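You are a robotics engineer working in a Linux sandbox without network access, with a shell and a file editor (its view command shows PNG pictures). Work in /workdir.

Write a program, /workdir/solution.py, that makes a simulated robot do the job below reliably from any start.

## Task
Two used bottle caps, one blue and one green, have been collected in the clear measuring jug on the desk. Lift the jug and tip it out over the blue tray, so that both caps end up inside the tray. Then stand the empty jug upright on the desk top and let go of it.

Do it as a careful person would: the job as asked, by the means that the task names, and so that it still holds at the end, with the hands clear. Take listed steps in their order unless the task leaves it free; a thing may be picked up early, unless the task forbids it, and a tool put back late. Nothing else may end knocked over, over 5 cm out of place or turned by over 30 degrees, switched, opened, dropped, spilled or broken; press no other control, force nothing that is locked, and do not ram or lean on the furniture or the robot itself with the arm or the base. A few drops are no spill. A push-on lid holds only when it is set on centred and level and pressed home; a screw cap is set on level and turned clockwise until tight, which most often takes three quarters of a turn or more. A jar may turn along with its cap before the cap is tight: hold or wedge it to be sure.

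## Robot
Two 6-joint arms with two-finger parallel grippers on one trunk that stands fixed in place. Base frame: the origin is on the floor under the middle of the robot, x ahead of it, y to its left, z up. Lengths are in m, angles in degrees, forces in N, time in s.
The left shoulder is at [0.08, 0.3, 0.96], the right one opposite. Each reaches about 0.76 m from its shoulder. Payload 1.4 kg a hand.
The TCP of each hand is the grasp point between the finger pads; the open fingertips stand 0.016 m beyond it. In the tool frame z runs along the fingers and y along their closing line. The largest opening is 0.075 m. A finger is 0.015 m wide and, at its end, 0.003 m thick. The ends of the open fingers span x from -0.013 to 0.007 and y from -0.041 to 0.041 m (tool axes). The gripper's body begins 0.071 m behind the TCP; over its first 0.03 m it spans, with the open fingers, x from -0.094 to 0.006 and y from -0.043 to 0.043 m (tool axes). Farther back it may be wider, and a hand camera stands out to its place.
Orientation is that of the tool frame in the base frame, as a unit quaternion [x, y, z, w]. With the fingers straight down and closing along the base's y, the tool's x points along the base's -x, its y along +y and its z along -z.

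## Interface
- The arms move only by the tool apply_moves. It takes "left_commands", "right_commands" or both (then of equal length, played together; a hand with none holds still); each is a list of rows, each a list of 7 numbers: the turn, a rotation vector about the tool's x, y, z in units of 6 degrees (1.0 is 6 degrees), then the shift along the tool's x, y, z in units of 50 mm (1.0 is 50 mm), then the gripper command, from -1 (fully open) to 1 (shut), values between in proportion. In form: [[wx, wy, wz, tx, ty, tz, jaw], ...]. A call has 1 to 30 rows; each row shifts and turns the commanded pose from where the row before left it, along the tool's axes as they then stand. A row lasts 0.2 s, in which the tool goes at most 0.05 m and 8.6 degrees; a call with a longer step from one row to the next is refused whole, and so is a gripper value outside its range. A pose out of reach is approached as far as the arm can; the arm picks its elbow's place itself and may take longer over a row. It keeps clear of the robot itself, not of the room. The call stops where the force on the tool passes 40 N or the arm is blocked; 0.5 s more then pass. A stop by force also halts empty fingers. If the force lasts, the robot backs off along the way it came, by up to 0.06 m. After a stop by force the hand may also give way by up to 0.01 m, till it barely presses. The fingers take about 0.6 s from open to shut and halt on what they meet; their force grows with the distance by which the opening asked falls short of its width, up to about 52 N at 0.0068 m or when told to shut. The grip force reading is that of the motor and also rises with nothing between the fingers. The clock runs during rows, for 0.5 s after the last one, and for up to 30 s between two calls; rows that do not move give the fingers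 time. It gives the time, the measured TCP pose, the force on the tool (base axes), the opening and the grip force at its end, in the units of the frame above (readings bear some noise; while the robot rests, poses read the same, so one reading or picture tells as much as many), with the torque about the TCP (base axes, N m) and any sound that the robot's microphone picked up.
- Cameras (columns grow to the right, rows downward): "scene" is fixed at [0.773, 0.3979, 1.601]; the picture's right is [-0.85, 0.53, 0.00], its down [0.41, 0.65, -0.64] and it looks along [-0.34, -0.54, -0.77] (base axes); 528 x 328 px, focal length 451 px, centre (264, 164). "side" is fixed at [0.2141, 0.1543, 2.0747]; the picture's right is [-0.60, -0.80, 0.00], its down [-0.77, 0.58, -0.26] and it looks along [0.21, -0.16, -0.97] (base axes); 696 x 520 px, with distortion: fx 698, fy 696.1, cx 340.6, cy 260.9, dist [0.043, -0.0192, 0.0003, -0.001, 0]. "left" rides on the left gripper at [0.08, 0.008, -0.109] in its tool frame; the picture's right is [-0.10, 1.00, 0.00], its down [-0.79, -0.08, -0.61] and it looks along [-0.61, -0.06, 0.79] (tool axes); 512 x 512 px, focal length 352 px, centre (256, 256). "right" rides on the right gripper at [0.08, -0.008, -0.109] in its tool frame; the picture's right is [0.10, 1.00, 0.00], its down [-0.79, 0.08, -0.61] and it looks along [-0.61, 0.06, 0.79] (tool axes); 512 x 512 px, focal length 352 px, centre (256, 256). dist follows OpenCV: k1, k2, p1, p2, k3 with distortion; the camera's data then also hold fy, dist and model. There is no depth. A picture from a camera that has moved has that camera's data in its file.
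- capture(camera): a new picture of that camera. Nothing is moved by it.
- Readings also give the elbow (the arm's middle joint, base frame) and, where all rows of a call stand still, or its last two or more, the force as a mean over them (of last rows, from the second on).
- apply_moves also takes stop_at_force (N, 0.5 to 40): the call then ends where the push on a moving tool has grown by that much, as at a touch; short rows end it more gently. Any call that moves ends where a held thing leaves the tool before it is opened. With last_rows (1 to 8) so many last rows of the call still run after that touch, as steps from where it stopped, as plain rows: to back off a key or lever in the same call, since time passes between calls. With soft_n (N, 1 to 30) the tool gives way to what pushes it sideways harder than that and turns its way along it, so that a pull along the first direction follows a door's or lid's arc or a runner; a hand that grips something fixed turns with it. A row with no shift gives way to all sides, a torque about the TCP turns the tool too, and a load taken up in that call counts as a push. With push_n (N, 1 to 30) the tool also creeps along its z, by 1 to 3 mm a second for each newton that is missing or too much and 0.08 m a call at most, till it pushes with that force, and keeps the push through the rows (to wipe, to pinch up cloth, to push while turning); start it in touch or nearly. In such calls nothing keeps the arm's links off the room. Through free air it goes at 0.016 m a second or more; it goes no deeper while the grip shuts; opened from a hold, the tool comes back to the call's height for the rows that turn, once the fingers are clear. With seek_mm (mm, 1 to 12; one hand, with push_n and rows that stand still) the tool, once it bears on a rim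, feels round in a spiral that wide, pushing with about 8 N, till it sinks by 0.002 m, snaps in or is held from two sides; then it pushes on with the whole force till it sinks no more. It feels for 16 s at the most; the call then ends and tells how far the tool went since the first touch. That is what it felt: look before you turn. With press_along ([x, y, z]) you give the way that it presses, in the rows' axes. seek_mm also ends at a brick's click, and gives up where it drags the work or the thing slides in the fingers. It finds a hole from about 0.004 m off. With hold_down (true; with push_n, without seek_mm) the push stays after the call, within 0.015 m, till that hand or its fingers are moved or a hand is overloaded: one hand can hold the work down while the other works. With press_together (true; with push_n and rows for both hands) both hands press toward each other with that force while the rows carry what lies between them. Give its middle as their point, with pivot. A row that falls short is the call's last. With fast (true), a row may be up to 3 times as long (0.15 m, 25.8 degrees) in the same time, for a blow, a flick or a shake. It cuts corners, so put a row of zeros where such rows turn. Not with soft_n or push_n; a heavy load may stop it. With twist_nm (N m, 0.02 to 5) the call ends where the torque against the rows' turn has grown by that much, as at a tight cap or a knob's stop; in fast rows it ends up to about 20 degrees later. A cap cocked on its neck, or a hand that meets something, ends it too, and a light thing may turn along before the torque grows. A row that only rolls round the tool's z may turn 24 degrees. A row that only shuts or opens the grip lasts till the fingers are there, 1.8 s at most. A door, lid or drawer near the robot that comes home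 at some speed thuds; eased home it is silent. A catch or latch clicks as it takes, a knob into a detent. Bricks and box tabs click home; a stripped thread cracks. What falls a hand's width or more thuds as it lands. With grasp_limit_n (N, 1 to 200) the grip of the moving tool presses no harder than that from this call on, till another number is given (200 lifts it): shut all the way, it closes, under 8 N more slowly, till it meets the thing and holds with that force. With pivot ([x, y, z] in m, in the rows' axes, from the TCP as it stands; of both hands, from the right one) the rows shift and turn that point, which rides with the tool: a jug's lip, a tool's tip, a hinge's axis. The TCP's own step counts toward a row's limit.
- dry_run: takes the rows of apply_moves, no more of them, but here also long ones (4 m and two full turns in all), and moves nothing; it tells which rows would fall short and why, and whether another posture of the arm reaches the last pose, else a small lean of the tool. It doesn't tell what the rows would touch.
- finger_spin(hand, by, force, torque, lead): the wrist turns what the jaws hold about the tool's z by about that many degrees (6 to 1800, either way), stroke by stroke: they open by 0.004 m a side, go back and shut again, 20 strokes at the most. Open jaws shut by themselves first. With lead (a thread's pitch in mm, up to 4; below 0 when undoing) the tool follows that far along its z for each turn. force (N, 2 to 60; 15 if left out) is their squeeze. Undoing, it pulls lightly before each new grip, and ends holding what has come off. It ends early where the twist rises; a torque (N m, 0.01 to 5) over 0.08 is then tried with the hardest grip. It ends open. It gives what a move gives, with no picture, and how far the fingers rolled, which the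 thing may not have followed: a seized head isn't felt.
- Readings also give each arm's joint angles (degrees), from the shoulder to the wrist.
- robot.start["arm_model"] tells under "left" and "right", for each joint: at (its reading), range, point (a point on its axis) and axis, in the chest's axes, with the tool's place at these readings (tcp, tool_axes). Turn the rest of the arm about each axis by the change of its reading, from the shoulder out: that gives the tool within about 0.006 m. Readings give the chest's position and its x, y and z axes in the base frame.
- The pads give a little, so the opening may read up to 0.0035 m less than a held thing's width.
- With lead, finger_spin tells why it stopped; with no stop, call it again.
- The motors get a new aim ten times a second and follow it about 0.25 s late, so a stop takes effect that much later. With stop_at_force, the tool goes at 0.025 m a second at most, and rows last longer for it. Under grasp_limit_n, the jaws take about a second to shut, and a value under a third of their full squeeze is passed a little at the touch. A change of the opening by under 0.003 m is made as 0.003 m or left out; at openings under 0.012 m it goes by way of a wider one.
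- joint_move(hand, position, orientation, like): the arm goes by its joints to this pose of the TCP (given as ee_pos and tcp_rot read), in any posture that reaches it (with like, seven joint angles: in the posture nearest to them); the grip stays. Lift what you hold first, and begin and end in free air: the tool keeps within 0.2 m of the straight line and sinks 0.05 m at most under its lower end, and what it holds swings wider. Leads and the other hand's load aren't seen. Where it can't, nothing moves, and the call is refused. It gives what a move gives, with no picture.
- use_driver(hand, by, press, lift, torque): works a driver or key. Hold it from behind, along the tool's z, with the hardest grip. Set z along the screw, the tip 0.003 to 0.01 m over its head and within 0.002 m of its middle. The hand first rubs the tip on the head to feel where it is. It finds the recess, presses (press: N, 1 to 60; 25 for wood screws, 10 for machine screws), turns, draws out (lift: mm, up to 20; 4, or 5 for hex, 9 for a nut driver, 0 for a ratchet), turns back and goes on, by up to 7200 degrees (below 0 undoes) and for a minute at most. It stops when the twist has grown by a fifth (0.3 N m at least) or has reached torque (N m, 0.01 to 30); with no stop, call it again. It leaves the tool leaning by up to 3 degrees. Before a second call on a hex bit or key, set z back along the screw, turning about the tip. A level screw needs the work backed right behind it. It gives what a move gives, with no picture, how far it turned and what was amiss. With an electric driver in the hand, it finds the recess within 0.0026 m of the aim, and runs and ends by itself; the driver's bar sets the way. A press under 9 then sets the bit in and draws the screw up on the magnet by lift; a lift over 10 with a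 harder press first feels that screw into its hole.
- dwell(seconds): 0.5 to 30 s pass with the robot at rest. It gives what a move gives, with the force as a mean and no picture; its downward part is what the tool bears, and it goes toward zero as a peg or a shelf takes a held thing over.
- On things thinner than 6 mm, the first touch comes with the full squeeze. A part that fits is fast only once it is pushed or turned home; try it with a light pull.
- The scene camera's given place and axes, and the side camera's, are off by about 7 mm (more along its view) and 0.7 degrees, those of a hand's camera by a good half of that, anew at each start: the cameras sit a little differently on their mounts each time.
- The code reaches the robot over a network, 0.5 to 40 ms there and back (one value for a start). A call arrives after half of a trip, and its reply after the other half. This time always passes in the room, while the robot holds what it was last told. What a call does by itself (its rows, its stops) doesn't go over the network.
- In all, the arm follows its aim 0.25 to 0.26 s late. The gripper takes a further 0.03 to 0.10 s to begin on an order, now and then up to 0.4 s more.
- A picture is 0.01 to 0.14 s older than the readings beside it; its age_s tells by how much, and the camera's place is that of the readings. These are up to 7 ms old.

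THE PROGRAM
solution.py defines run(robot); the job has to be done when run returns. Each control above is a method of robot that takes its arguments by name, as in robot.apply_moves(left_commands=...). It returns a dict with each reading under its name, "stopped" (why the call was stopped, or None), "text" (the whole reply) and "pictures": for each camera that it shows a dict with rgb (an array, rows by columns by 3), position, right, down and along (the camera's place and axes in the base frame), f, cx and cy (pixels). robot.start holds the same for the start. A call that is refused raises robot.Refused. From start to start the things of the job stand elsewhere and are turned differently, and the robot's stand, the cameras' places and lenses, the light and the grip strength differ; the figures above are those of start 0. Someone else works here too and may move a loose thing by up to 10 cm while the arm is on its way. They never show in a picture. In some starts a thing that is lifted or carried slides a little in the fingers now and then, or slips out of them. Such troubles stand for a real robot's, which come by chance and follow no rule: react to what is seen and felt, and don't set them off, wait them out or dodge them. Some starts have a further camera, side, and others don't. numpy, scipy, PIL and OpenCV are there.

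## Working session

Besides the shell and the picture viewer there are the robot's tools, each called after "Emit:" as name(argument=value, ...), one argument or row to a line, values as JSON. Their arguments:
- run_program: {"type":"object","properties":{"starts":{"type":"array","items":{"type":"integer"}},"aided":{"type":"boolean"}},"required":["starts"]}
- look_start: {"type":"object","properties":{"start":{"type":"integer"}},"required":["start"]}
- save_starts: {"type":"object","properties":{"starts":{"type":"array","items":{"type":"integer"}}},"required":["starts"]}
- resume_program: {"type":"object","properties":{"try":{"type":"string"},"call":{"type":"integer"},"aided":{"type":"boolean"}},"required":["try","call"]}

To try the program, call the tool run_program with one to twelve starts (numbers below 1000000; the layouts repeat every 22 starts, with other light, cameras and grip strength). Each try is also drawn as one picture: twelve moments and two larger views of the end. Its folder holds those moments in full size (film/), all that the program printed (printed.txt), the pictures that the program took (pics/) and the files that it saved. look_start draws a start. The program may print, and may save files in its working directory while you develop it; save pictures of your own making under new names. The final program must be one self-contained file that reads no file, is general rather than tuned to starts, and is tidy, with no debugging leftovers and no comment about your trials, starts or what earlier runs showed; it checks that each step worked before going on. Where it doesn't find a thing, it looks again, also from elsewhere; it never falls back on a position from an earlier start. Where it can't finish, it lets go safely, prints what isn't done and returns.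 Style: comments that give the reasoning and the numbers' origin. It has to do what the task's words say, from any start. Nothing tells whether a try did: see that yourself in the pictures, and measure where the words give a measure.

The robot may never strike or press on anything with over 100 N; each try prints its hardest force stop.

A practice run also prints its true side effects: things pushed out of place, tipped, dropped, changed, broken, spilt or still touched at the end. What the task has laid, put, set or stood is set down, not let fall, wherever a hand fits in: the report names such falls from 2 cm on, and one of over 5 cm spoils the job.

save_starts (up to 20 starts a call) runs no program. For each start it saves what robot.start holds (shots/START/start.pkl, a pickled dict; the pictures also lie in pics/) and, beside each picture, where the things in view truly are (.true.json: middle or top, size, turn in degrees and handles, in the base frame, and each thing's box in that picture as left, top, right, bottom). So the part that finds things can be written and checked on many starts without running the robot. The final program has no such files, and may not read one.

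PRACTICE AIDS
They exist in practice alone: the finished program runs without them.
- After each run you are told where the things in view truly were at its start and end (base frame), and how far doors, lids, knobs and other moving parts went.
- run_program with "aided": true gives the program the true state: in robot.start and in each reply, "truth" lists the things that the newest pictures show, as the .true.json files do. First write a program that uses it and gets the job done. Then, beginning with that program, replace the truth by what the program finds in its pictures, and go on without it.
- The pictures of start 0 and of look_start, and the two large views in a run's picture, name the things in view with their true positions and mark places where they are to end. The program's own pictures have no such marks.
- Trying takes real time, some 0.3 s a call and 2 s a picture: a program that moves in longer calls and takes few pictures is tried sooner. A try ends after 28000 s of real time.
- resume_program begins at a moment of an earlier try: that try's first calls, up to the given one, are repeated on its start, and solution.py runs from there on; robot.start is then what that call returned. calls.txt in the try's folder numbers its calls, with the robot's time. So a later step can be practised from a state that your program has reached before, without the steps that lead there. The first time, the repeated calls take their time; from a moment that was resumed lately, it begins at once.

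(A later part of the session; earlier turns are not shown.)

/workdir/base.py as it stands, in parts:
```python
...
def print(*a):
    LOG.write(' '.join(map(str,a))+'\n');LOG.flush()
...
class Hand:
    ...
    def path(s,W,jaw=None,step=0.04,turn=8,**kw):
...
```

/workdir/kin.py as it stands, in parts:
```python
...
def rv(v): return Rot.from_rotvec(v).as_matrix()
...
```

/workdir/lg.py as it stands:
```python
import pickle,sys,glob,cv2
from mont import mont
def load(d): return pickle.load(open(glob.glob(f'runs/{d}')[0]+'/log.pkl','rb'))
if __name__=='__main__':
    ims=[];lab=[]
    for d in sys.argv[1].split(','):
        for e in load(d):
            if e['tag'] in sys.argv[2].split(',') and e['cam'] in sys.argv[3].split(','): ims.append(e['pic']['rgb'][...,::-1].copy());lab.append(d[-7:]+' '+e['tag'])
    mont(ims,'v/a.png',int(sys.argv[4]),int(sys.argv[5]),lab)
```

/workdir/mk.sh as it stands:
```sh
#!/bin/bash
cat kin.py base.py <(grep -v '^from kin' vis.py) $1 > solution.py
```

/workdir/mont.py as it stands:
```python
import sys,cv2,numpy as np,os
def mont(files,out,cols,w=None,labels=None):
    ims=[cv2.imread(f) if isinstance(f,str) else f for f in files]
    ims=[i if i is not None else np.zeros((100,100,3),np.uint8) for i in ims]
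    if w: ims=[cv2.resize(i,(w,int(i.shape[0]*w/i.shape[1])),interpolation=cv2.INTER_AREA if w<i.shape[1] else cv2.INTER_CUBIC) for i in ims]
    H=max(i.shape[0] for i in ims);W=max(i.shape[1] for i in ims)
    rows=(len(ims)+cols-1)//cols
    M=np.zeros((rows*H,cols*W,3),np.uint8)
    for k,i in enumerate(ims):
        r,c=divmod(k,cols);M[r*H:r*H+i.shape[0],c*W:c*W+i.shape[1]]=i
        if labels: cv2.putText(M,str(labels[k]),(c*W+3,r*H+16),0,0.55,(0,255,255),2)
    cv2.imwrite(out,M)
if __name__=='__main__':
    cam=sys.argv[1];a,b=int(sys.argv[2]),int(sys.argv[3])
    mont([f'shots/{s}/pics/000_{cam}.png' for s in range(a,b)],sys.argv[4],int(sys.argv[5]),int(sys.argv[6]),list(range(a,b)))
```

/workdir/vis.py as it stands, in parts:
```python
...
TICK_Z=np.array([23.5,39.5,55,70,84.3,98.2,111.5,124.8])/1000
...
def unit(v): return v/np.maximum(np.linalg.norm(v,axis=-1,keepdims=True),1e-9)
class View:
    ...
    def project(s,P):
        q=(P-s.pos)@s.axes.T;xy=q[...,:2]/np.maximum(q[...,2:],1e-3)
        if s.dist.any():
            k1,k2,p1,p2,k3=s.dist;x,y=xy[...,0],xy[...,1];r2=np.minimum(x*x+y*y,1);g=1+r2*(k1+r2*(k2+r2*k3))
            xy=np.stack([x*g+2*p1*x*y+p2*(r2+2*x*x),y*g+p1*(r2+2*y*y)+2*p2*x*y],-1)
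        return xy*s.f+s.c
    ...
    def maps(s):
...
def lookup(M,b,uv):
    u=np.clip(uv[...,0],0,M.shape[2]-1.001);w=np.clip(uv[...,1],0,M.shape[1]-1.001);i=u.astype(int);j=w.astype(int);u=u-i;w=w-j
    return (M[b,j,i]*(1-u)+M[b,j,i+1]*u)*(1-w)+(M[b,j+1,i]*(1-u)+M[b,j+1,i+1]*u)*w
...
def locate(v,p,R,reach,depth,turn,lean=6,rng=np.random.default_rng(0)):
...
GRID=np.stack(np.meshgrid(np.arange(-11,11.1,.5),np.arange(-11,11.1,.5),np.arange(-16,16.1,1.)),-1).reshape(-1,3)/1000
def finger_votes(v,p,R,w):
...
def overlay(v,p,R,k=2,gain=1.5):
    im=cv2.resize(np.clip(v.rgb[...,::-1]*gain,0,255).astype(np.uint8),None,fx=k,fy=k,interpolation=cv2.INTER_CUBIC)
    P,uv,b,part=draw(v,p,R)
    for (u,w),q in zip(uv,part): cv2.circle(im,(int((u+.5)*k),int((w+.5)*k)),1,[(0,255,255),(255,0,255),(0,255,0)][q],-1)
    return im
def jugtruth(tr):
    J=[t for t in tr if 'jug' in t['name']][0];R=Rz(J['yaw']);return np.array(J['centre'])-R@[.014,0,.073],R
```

View /workdir/v/a.png

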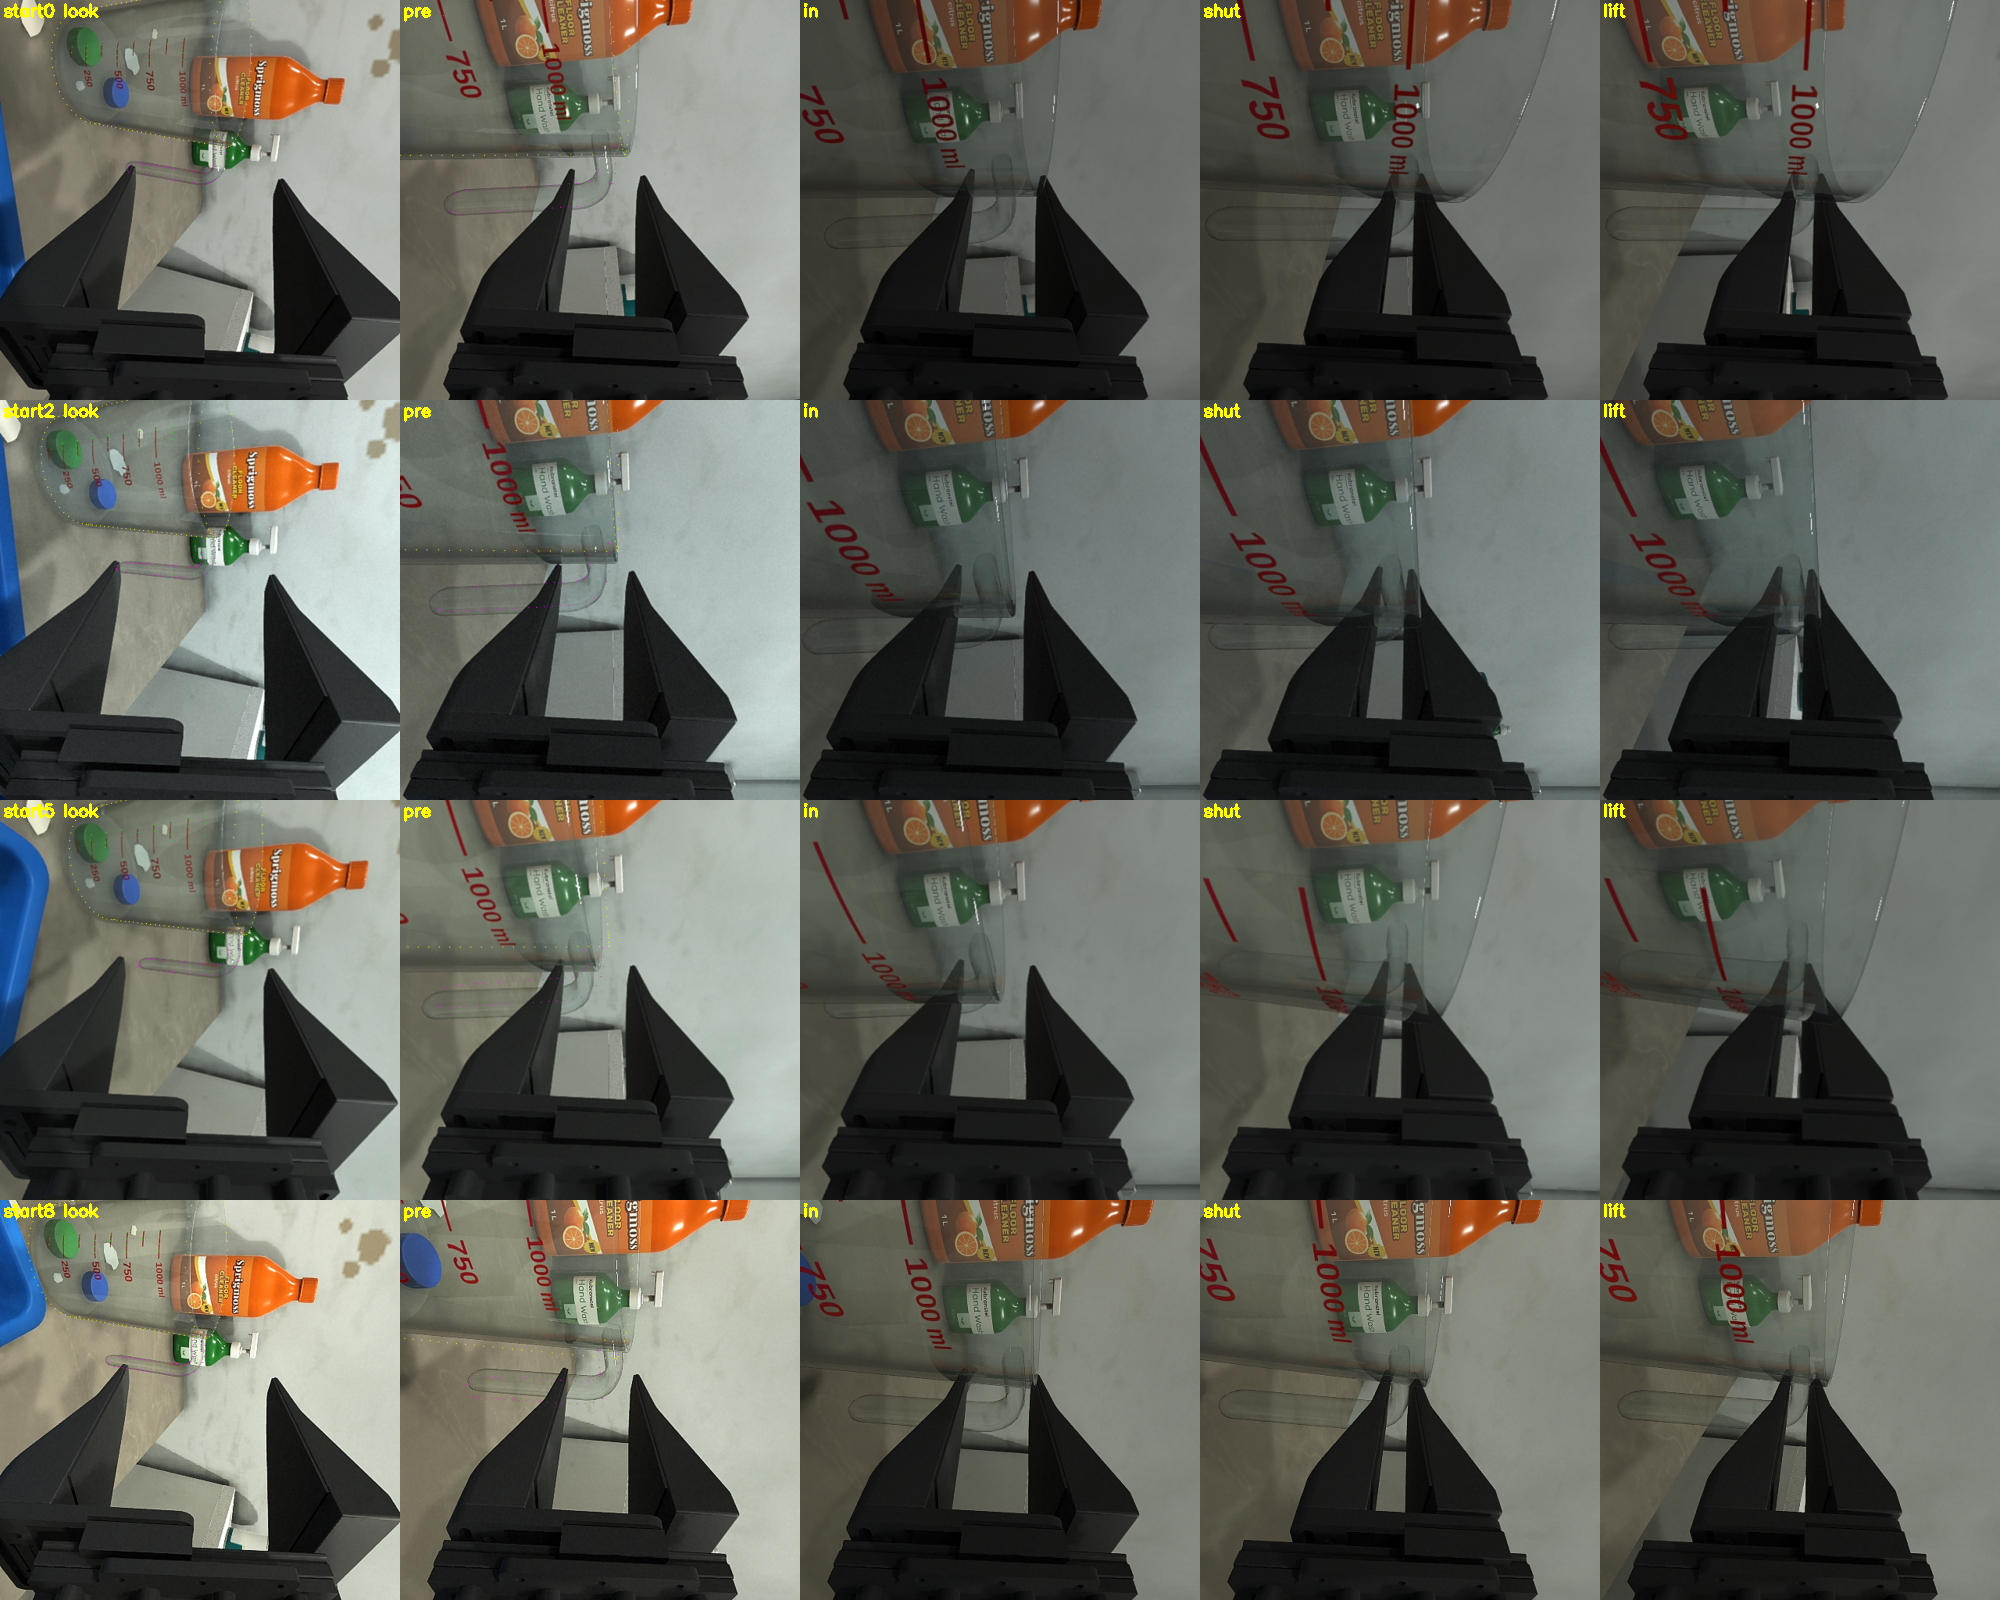

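```bash
cd /workdir
cat > nv.py <<'E'
import sys,pickle,glob
from vis import *
from mont import mont
from lg import load
np.set_printoptions(precision=1,suppress=True,linewidth=200)
ims=[];rng=np.random.default_rng(0)
for d in sys.argv[1].split(','):
    L={e['tag']:e for e in load(d) if e['cam']=='right'}
    v=View(L['look']['pic']);off=GRID[finger_votes(v,*L['look']['pose'],.075).argmax()]
    p,R=jugtruth(L['look']['truth']);p0,R0=p,R
    for tag in('look','mid','pre'):
        v=View(L[tag]['pic']);v.pos=v.pos+off@v.axes
        sc,p,R,parts=locate(v,p,R,*((.04,.04,15) if tag=='look' else (.012,.01,2.5,2)))[0]
        print(d,tag,round(sc,2),np.round(parts,2).tolist(),(p+R@[.073,0,.136]-p0-R0@[.073,0,.136])*1000,np.degrees(Rot.from_matrix(R@R0.T).as_rotvec()))
        g=v.rgb/cv2.GaussianBlur(v.rgb.mean(2),(0,0),25)[...,None];v.rgb=np.clip((g-1)*200+128,0,255)
        ims.append(overlay(v,p,R,2,1)[:640,:900])
mont(ims,'v/a.png',3,660)
E
python nv.py 010_start0,010_start2,010_start5,010_start8
```

```text
010_start0 look 0.62 [0.5, 0.78, 0.91] [-2.8  3.   3. ] [ 0.3 -1.6 -1.5]
010_start0 mid 0.43 [0.38, 0.74, 0.01] [-0.8  0.4  3.3] [ 0.5 -0.  -6.6]
010_start0 pre 0.36 [0.24, 0.77, 0.04] [ 0.8 -0.9  1.4] [ 2.9  0.4 -2.6]
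010_start2 look 0.56 [0.49, 0.65, 0.73] [ 7.3  4.9 -4.1] [-2.4  2.3 -6.5]
010_start2 mid 0.39 [0.34, 0.66, 0.02] [-0.6  7.7 -3.2] [-4.1  0.6 -3.5]
010_start2 pre 0.33 [0.26, 0.63, 0.02] [ 0.   7.9 -4.5] [-2.6  1.9 -0.9]
010_start5 look 0.56 [0.4, 0.85, 0.72] [ 1.4  7.5 16.5] [-2.1  0.  -7.3]
010_start5 mid 0.39 [0.35, 0.64, 0.02] [-6.3  7.8 13.2] [-3.3 -2.5 -5.1]
010_start5 pre 0.33 [0.24, 0.67, 0.02] [-12.7  11.1  12.6] [-2.9 -1.4 -3.4]
010_start8 look 0.59 [0.45, 0.76, 0.92] [  6.    4.4 -15.9] [ 1.5  1.2 -2.1]
010_start8 mid 0.45 [0.39, 0.76, 0.03] [ 10.1   0.1 -14.3] [ 2.7  1.1 -5.2]
010_start8 pre 0.39 [0.29, 0.78, 0.0] [ 10.6   3.4 -12.1] [ 2.2  1.1 -3.2]
```

View /workdir/v/a.png

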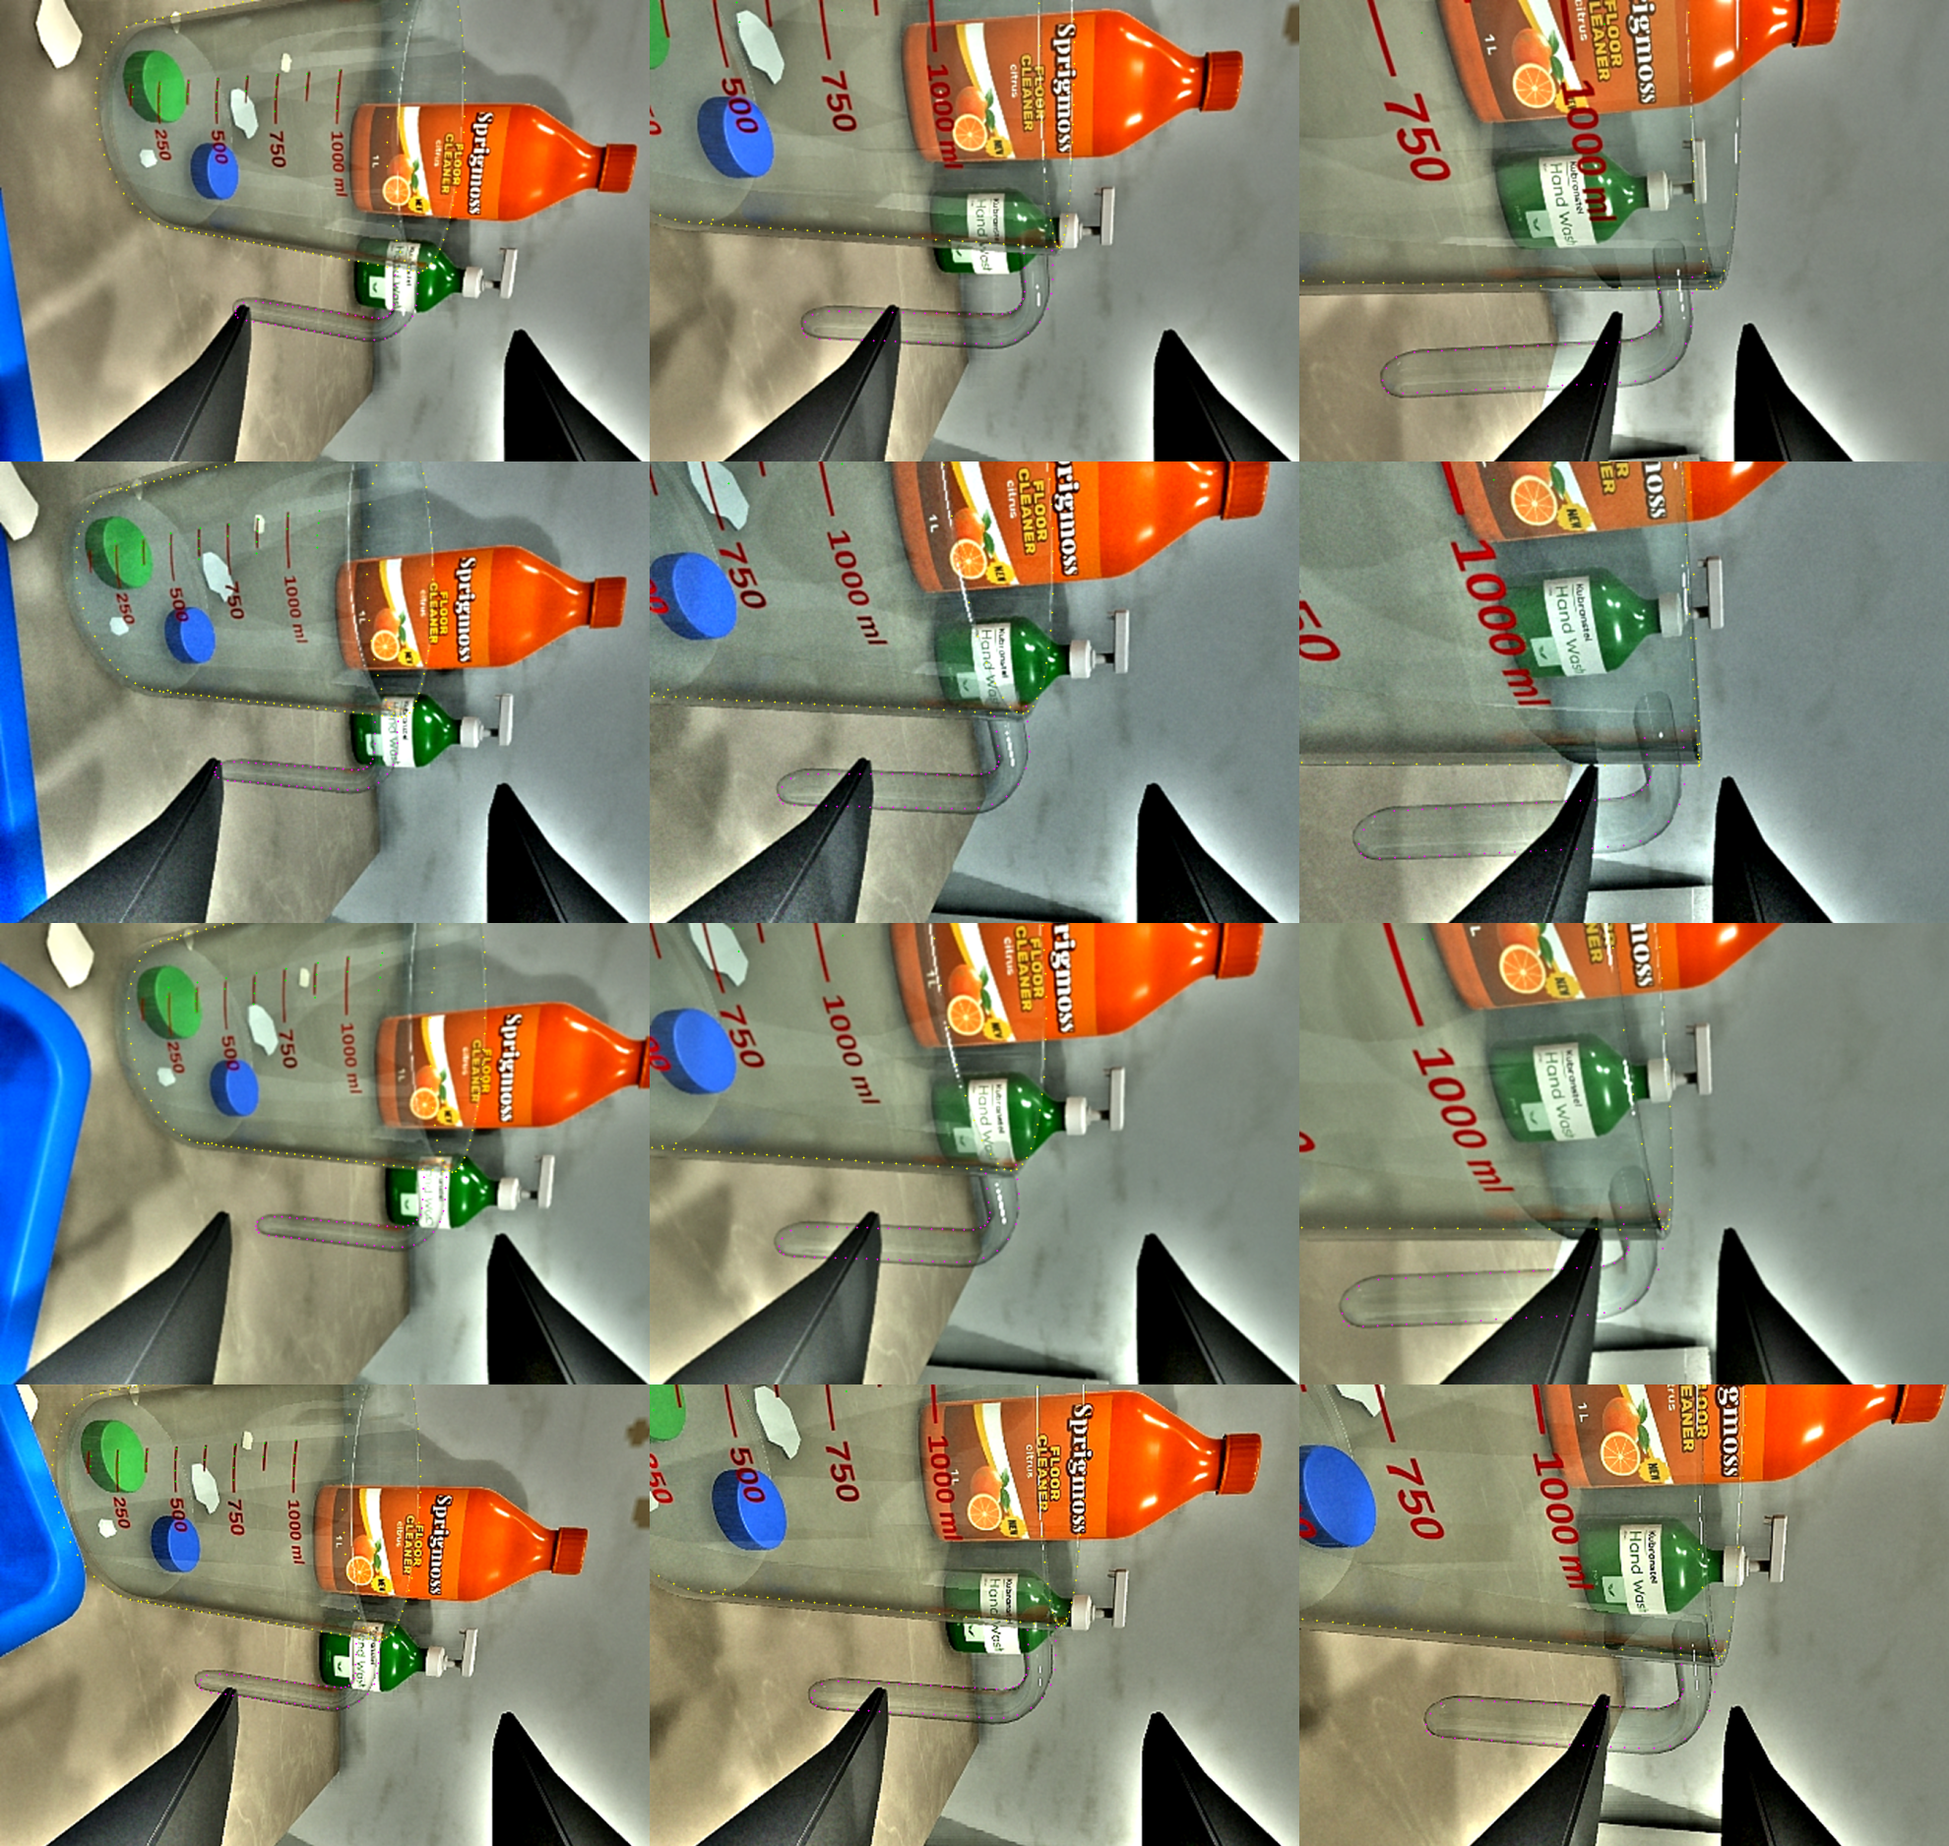

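```bash
cd /workdir && python - <<'E'
from lg import load
import cv2,numpy as np
from mont import mont
ims=[]
for d,tag,box in(('010_start0','pre',(30,110,350,310)),('010_start8','pre',(30,110,350,310)),('010_start8','look',(10,0,330,200)),('010_start5','look',(30,0,350,200))):
    e=[e for e in load(d) if e['cam']=='right' and e['tag']==tag][0];im=e['pic']['rgb'][box[1]:box[3],box[0]:box[2],::-1].astype(np.float32)
    g=im/cv2.GaussianBlur(np.maximum(im.mean(2),60),(0,0),25)[...,None]
    ims.append(cv2.resize(np.clip((g-1)*300+128,0,255).astype(np.uint8),None,fx=3,fy=3,interpolation=cv2.INTER_CUBIC))
mont(ims,'v/a.png',2)
E
```

```text
(no output)
```

View /workdir/v/a.png

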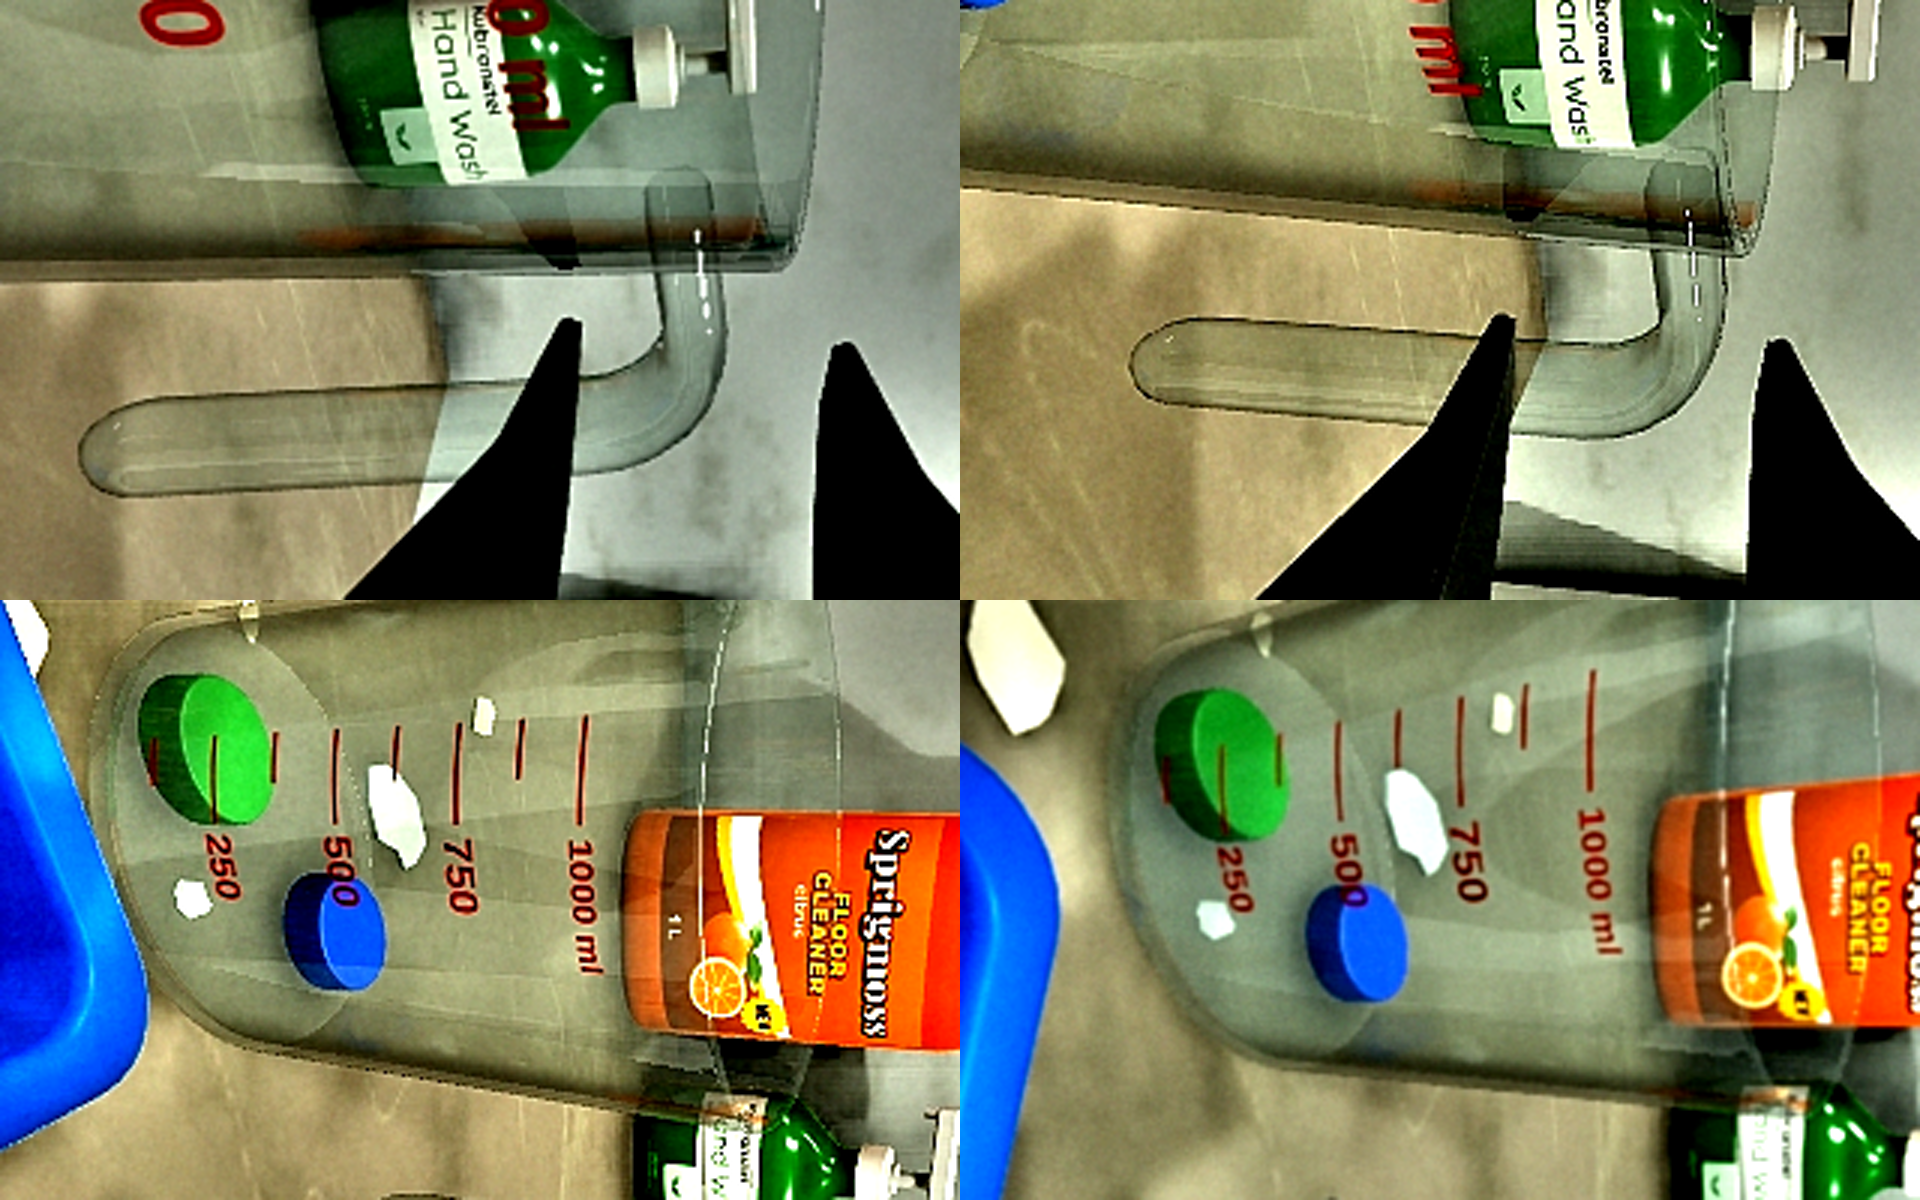

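```bash
cd /workdir && cat > ba0.py <<'E'
import pickle,glob
from vis import *
D=[]
for d in sorted(glob.glob('runs/007*')+glob.glob('runs/010*')):
    L={e['tag']:e for e in pickle.load(open(d+'/log.pkl','rb')) if e['cam']=='right'}
    v=View(L['look']['pic']);off=GRID[finger_votes(v,*L['look']['pose'],.075).argmax()]
    for tag in('over','look'):
        if tag not in L: continue
        v=View(L[tag]['pic']);v.pos=v.pos+off@v.axes;p,R=jugtruth(L[tag]['truth'])
        sc,p,R,parts=locate(v,p,R,.04,.04,15)[0];D.append(dict(d=d,tag=tag,pic=L[tag]['pic'],off=off,p=p,R=R,parts=parts,true=jugtruth(L[tag]['truth'])))
    if '010' in d:
      for tag in('mid','pre'):
        v=View(L[tag]['pic']);v.pos=v.pos+off@v.axes
        sc,p,R,parts=locate(v,p,R,.012,.01,2.5,2)[0];D.append(dict(d=d,tag=tag,pic=L[tag]['pic'],off=off,p=p,R=R,parts=parts,true=jugtruth(L[tag]['truth'])))
pickle.dump(D,open('v/ba0.pkl','wb'))
E
time python ba0.py
cat > ba.py <<'E'
import pickle,sys
from vis import *
from scipy.optimize import least_squares
from scipy.sparse import lil_matrix
from mont import mont
np.set_printoptions(precision=2,suppress=True,linewidth=200)
S0=dict(r0=50,zr=144.5,rr=59,foot=33,xf=95,top=136,bend=18,wide=20,n=3,a0=-111,a1=-101.5,a2=-94,rb=50,zb=0.5,xt=95,thick=11,cap=6,**{f'z{i}':z for i,z in enumerate(TICK_Z*1000)})
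FIX=dict(H=145,r1=60)
def model(S,eye):
    S={**S,**FIX};rad=lambda z:S['r0']+(S['r1']-S['r0'])*z/S['H']
    def w(a,z,r=None):
        a,z=np.broadcast_arrays(np.radians(a),z);r=rad(z) if r is None else r;return np.stack([r*np.cos(a),r*np.sin(a),z],-1)
    L=[];rho=np.hypot(*eye[:2]);az=np.degrees(np.arctan2(eye[1],eye[0]));d=np.degrees(np.arccos(rad(eye[2])/rho))
    L.append((w(az+d,np.linspace(8,125,15)),'sil'));L.append((w(az-d,np.linspace(125,8,15)),'sil'))
    L.append((w(np.linspace(-145,145,37),S['zr'],S['rr']),'rim'))
    L.append((w(az+np.linspace(-70,70,15),S['zb'],S['rb']),'base'))
    b=np.radians(np.linspace(0,90,7));B=S['bend']
    mid=np.r_[np.c_[np.linspace(S['xf'],S['xt'],13)[:-1],np.linspace(S['foot']+S['cap'],S['top']-B,13)[:-1]],np.c_[S['xt']-B+B*np.cos(b),S['top']-B+B*np.sin(b)],np.c_[np.linspace(S['xt']-B,62,4)[1:],np.full(3,S['top'])]]
    mid=np.insert(mid,1,0,axis=1);t=unit(np.gradient(mid,axis=0));m=unit(np.cross(t,mid-eye))
    q=S['n']/(S['n']-1)
    def sup(m,t):
        e=np.cross([0,1,0],t);A=(m*e).sum(-1)*S['thick']/2;Bb=m[...,1]*S['wide']/2;h=(abs(A)**q+abs(Bb)**q)**(1/q)
        return (np.sign(A)*(abs(A)/h)**(q-1)*S['thick']/2)[...,None]*e+(np.sign(Bb)*(abs(Bb)/h)**(q-1)*S['wide']/2)[...,None]*np.array([0,1,0]),h
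    off=sup(m,t)[0];L+=[((mid-off),'bar'),((mid+off)[::-1],'bar')]
    e=unit(np.cross(m[0],mid[0]-eye));e*=-np.sign(e[2]);b=np.radians(np.linspace(15,165,8))[:,None];mm=np.cos(b)*m[0]+np.sin(b)*e
    o,h=sup(mm,t[:1]);g=np.hypot(h,S['cap']*mm[:,2]);L.append((mid[0]+o*(h/g)[:,None]+np.outer(S['cap']**2*mm[:,2]/g,[0,0,1]),'bar'))
    for i in range(8):
        z=S[f'z{i}'];a=S['a2'] if i%2 else S['a1'];L.append((w(np.linspace(S['a0']+1,a-1,4),z),'tick'))
        L.append((w(S['a0'],np.array([z+.3,z-.3])),'end'));L.append((w(a,np.array([z-.3,z+.3])),'end'))
    return np.vstack([(p[1:]+p[:-1])/2 for p,_ in L]),np.vstack([np.diff(p,axis=0) for p,_ in L]),np.concatenate([[k]*(len(p)-1) for p,k in L])
def proj(v,S,p,R):
    P,T,K=model(S,(v.pos-p)@R*1000);uv=v.project(P/1000@R.T+p);t=unit(v.project((P+.01*T)/1000@R.T+p)-uv)
    return uv,t,np.c_[-t[:,1],t[:,0]],K,np.linalg.norm(P/1000@R.T+p-v.pos,axis=1)
X=np.arange(-12,12.01,.25)
def measure(v,S,p,R,rng):
    uv,t,n,K,dist=proj(v,S,p,R);out=np.zeros(len(uv));wt=np.zeros(len(uv));prof=[]
    for i in range(len(uv)):
        k=K[i];al=np.array([-.5,0,.5]) if k=='end' else np.arange(-3,4.)
        g=uv[i]+X[:,None,None]*n[i]+al[None,:,None]*t[i]
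        y=lookup((v.red if k in('tick','end') else v.lum)[None],0,g).mean(1);prof.append(y-y.mean())
        u,w=uv[i].round().astype(int)
        if not(5<u<506 and 5<w<506) or v.dark[w,u]: continue
        x=X[32:-32];G=lambda s:np.exp(-x**2/(2*s*s));c=lambda f:np.correlate(y,f-f.mean(),'same')/np.abs(f-f.mean()).sum()
        if k=='tick': s=max(1,.0007*v.f[0]/dist[i]);r=c((1-x**2/s**2)*G(s))
        elif k=='end': r=-c(x*G(1)) if SG>0 else c(x*G(1))
        elif k=='rim': r=np.abs(c((1-x**2)*G(1)))
        elif k=='bar': r=-c((1-x**2)*G(1))+.5*c(x*G(1))*SG
        else: r=c(x*G(1))*SG
        r=np.where(np.abs(X)<=rng,r,-9);j=r.argmax()
        if abs(X[j])<rng and r[j]>0: out[i]=X[j];wt[i]=min(1,r[j]/(.03 if k in('tick','end') else .012))
    return uv+n*out[:,None],n,wt,K,np.array(prof),out
SG=1
if __name__=='__main__':
  D=[e for e in pickle.load(open('v/ba0.pkl','rb')) if e['parts'][2]>.8 or(e['tag'] in('mid','pre') and e['d'][-1] in '08')]
  for e in D:
    v=View(e['pic']);v.pos=v.pos+e['off']@v.axes;v.maps();v._maps=None;lg=np.log(v.rgb+20);v.lum=lg.mean(2);v.red=lg[...,0]-lg[...,1:].mean(2);e['v']=v
  S=dict(S0);keys=list(S)
  import matplotlib;matplotlib.use('Agg')
E
python -c "import matplotlib" ; python - <<'E'
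import sys;sys.path.insert(0,'/workdir')
from ba import *
D=[e for e in pickle.load(open('v/ba0.pkl','rb')) if e['parts'][2]>.8]
print(len(D));acc={}
for e in D:
    v=View(e['pic']);v.pos=v.pos+e['off']@v.axes;v.maps();lg=np.log(v.rgb+20);v.lum=lg.mean(2);v.red=lg[...,0]-lg[...,1:].mean(2)
    _,n,wt,K,prof,_=measure(v,S0,e['p'],e['R'],4)
    for k in set(K): acc.setdefault((k,e['tag']),[]).append(prof[(K==k)&(wt>0)])
for k in sorted(acc): print(k,(np.median(np.vstack(acc[k]),0)[16:-16:4]*100).round(1))
E
```

```text
20
(np.str_('bar'), 'look') [ 5.4  5.1  3.   2.4  1.  -0.2 -1.8 -4.6 -7.2 -5.1  1.3  2.2  2.3  2.5  1.9  1.9  2. ]
(np.str_('bar'), 'over') [ 2.7  3.6  4.2  3.1  2.  -0.9 -6.4 -9.2 -3.9  1.8  2.3  2.2  2.1  2.2  2.1  2.   2.1]
(np.str_('base'), 'look') [-4.3 -4.1 -3.8 -3.2 -2.8 -4.  -5.6 -5.6 -3.8 -1.7  0.2  1.4  2.7  3.2  3.6  4.5  5.1]
(np.str_('base'), 'over') [ -8.7  -8.7  -9.5 -10.9 -10.5  -9.   -7.1  -3.1   1.9   4.5   5.8   7.2   8.3   9.2   9.8  10.4  10.5]
(np.str_('end'), 'look') [-3.5 -2.7 -1.2  2.1  4.5  5.6  5.8  5.8  3.2 -0.5 -2.7 -3.1 -3.4 -2.9 -2.3 -1.5 -0.6]
(np.str_('end'), 'over') [-1.4 -1.4 -0.8  0.1  1.6  4.3  6.   5.3  2.5  0.2 -1.  -1.7 -1.  -0.4 -1.6 -2.2 -2.4]
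(np.str_('rim'), 'look') [-0.8 -1.  -1.  -0.9 -1.1 -1.4 -1.3 -0.9 -0.1 -0.1  0.5  1.   1.   0.9  0.8  0.8  0.3]
(np.str_('rim'), 'over') [ 1.8  0.7  0.4 -0.1 -0.1  1.   3.2  1.5 -0.8 -1.9 -2.5 -2.5 -2.2 -1.6 -1.4 -0.6 -0.1]
(np.str_('sil'), 'look') [ -9.3 -13.7 -18.2 -18.  -15.2 -12.   -7.9  -3.2   2.9   9.3  10.5  10.6  10.6  10.7  10.9  10.9  11.1]
(np.str_('sil'), 'over') [ -7.8 -11.8 -15.8 -18.5 -18.5 -14.7 -10.4  -5.8   1.    7.5  10.1  10.4  10.6  10.7  11.2  11.4  11.5]
(np.str_('tick'), 'look') [-3.6 -3.4 -3.4 -3.3 -3.1 -2.1  0.4  6.4 16.  16.6  6.5  0.3 -1.8 -1.9 -1.9 -1.9 -1.8]
(np.str_('tick'), 'over') [-0.8 -1.3 -2.6 -3.3 -3.3 -3.  -2.2  0.6  5.5  7.   3.2 -0.1 -1.2 -0.9 -0.6 -0.1  0.8]
real	1m8.103s
user	1m6.739s
sys	0m0.951s
Traceback (most recent call last):
  File "<string>", line 1, in <module>
    import matplotlib
ModuleNotFoundError: No module named 'matplotlib'
```

```bash
cd /workdir && sed -i '$d' ba.py && cat >> ba.py <<'E'
  for it,rng in enumerate((4,4,3,3,2.5,2,2)):
    M=[measure(e['v'],S,e['p'],e['R'],rng*(2 if e['tag'] in('mid','pre') and it<3 else 1)) for e in D]
    def unpack(x): return dict(zip(keys,x[:len(keys)])),[(e['p']+y[:3]/1000,rv(y[3:]/100)@e['R']) for e,y in zip(D,x[len(keys):].reshape(-1,6))]
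    def res(x):
        S1,PP=unpack(x);r=[]
        for e,(p,R),m in zip(D,PP,M): r.append(((proj(e['v'],S1,p,R)[0]-m[0])*m[1]).sum(1)*m[2])
        return np.r_[np.concatenate(r),(x[:len(keys)]-np.array(list(S0.values())))*.1]
    n=len(M[0][0]);sp=lil_matrix((n*len(D)+len(keys),len(keys)+6*len(D)));sp[:,:len(keys)]=1
    for i in range(len(D)): sp[i*n:(i+1)*n,len(keys)+6*i:len(keys)+6*i+6]=1
    o=least_squares(res,np.r_[list(S.values()),np.zeros(6*len(D))],jac_sparsity=sp,loss='cauchy',f_scale=.6,max_nfev=12,x_scale='jac')
    S,PP=unpack(o.x)
    for e,(p,R) in zip(D,PP): e['p'],e['R']=p,R
    r=o.fun[:n*len(D)].reshape(len(D),n);W=np.array([m[2] for m in M]);K=M[0][3]
    print(it,{str(k):(round(float(np.median(np.abs(r[:,K==k][W[:,K==k]>.5]))),2),round(float(W[:,K==k].mean()),2)) for k in sorted(set(K))})
  print({k:round(float(x),1) for k,x in S.items()})
  ims=[]
  for e in D:
    p0,R0=e['true'];print(e['d'][5:],e['tag'],(e['p']+e['R']@[.073,0,.136]-p0-R0@[.073,0,.136])*1000,np.degrees(Rot.from_matrix(e['R']@R0.T).as_rotvec()))
    if '010' in e['d']:
        v=e['v'];g=v.rgb/cv2.GaussianBlur(np.maximum(v.rgb.mean(2),60),(0,0),25)[...,None];im=cv2.resize(np.clip((g[...,::-1]-1)*200+128,0,255).astype(np.uint8),None,fx=2,fy=2,interpolation=cv2.INTER_CUBIC)
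        for u,w in proj(v,S,e['p'],e['R'])[0]: cv2.circle(im,(int(u*2+1),int(w*2+1)),2,(0,255,255),-1)
        ims.append(im[:640,:800])
    del e['v']
  mont(ims,'v/a.png',3,660);pickle.dump((S,D),open('v/ba1.pkl','wb'))
E
time python ba.py
```

```text
0 {'bar': (0.57, 0.92), 'base': (0.76, 0.8), 'end': (0.3, 0.61), 'rim': (1.18, 0.73), 'sil': (1.09, 0.81), 'tick': (0.25, 0.79)}
1 {'bar': (0.31, 0.92), 'base': (0.72, 0.8), 'end': (0.32, 0.65), 'rim': (1.0, 0.74), 'sil': (0.77, 0.8), 'tick': (0.17, 0.8)}
2 {'bar': (0.24, 0.9), 'base': (0.62, 0.74), 'end': (0.29, 0.66), 'rim': (0.88, 0.74), 'sil': (0.55, 0.77), 'tick': (0.1, 0.81)}
3 {'bar': (0.22, 0.9), 'base': (0.64, 0.75), 'end': (0.31, 0.66), 'rim': (0.84, 0.72), 'sil': (0.48, 0.75), 'tick': (0.09, 0.81)}
4 {'bar': (0.23, 0.9), 'base': (0.53, 0.7), 'end': (0.29, 0.66), 'rim': (0.74, 0.71), 'sil': (0.45, 0.72), 'tick': (0.09, 0.81)}
5 {'bar': (0.22, 0.87), 'base': (0.46, 0.64), 'end': (0.29, 0.66), 'rim': (0.57, 0.66), 'sil': (0.32, 0.67), 'tick': (0.06, 0.81)}
6 {'bar': (0.21, 0.87), 'base': (0.47, 0.63), 'end': (0.28, 0.66), 'rim': (0.54, 0.67), 'sil': (0.29, 0.67), 'tick': (0.05, 0.81)}
{'r0': 49.9, 'zr': 146.0, 'rr': 57.7, 'foot': 32.1, 'xf': 93.5, 'top': 135.7, 'bend': 17.8, 'wide': 21.5, 'n': 3.0, 'a0': -111.9, 'a1': -101.0, 'a2': -93.7, 'rb': 49.9, 'zb': 0.4, 'xt': 95.5, 'thick': 9.2, 'cap': 8.7, 'z0': 21.2, 'z1': 37.7, 'z2': 53.5, 'z3': 68.7, 'z4': 83.0, 'z5': 96.9, 'z6': 110.3, 'z7': 123.4}
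007_start0 over [0.16 0.41 2.56] [ 0.78 -0.7  -0.13]
007_start0 look [ 0.97 -2.1   0.79] [ 1.52 -1.23 -0.39]
007_start10 look [1.05 0.1  1.98] [-0.59 -1.45  0.6 ]
007_start13 over [ 5.55 13.42 14.14] [ 0.53 -3.1   2.81]
007_start13 look [-2.34  7.35 12.57] [-0.25 -3.06  1.52]
007_start15 over [2.21 2.04 5.08] [-1.23 -1.52  1.14]
007_start15 look [ 0.6  -0.34  0.65] [-1.05 -1.55  0.51]
007_start2 over [4.71 3.46 0.65] [-2.94 -1.15  3.16]
007_start2 look [-1.31  2.81 -2.15] [-2.58 -1.47  1.94]
007_start21 over [-1.53 -1.5  -6.23] [-0.88  0.85  2.  ]
007_start4 over [ 3.47 10.49  8.66] [ 2.04 -1.66  1.51]
007_start4 look [-1.22  0.95  8.97] [ 2.29 -2.7   0.61]
007_start5 over [10.03 12.83 22.11] [-2.06 -4.41  2.81]
007_start5 look [-0.93  7.06 13.92] [-1.86 -4.78  2.41]
007_start8 over [-4.28  5.72 -9.4 ] [ 1.89  1.23 -2.11]
007_start8 look [  1.19   2.39 -11.45] [ 2.34 -0.4  -1.71]
007_start9 over [0.94 9.92 5.05] [ 0.39 -1.03  3.57]
007_start9 look [-1.91  3.64  0.69] [ 0.1  -1.39  2.63]
010_start0 look [0.98 1.9  1.86] [ 0.72 -0.32 -0.31]
010_start0 mid [ 0.4  -0.13  2.33] [ 0.61 -0.39 -4.12]
010_start0 pre [ 2.13 -1.4   1.15] [ 2.39  0.94 -2.52]
010_start8 look [  7.22   0.78 -18.16] [ 2.91  1.43 -1.26]
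010_start8 mid [  9.43  -0.4  -15.27] [ 2.59  0.62 -3.76]
010_start8 pre [ 10.66  -0.38 -13.9 ] [ 2.65  0.95 -2.72]
real	1m36.624s
user	1m35.274s
sys	0m0.769s
```

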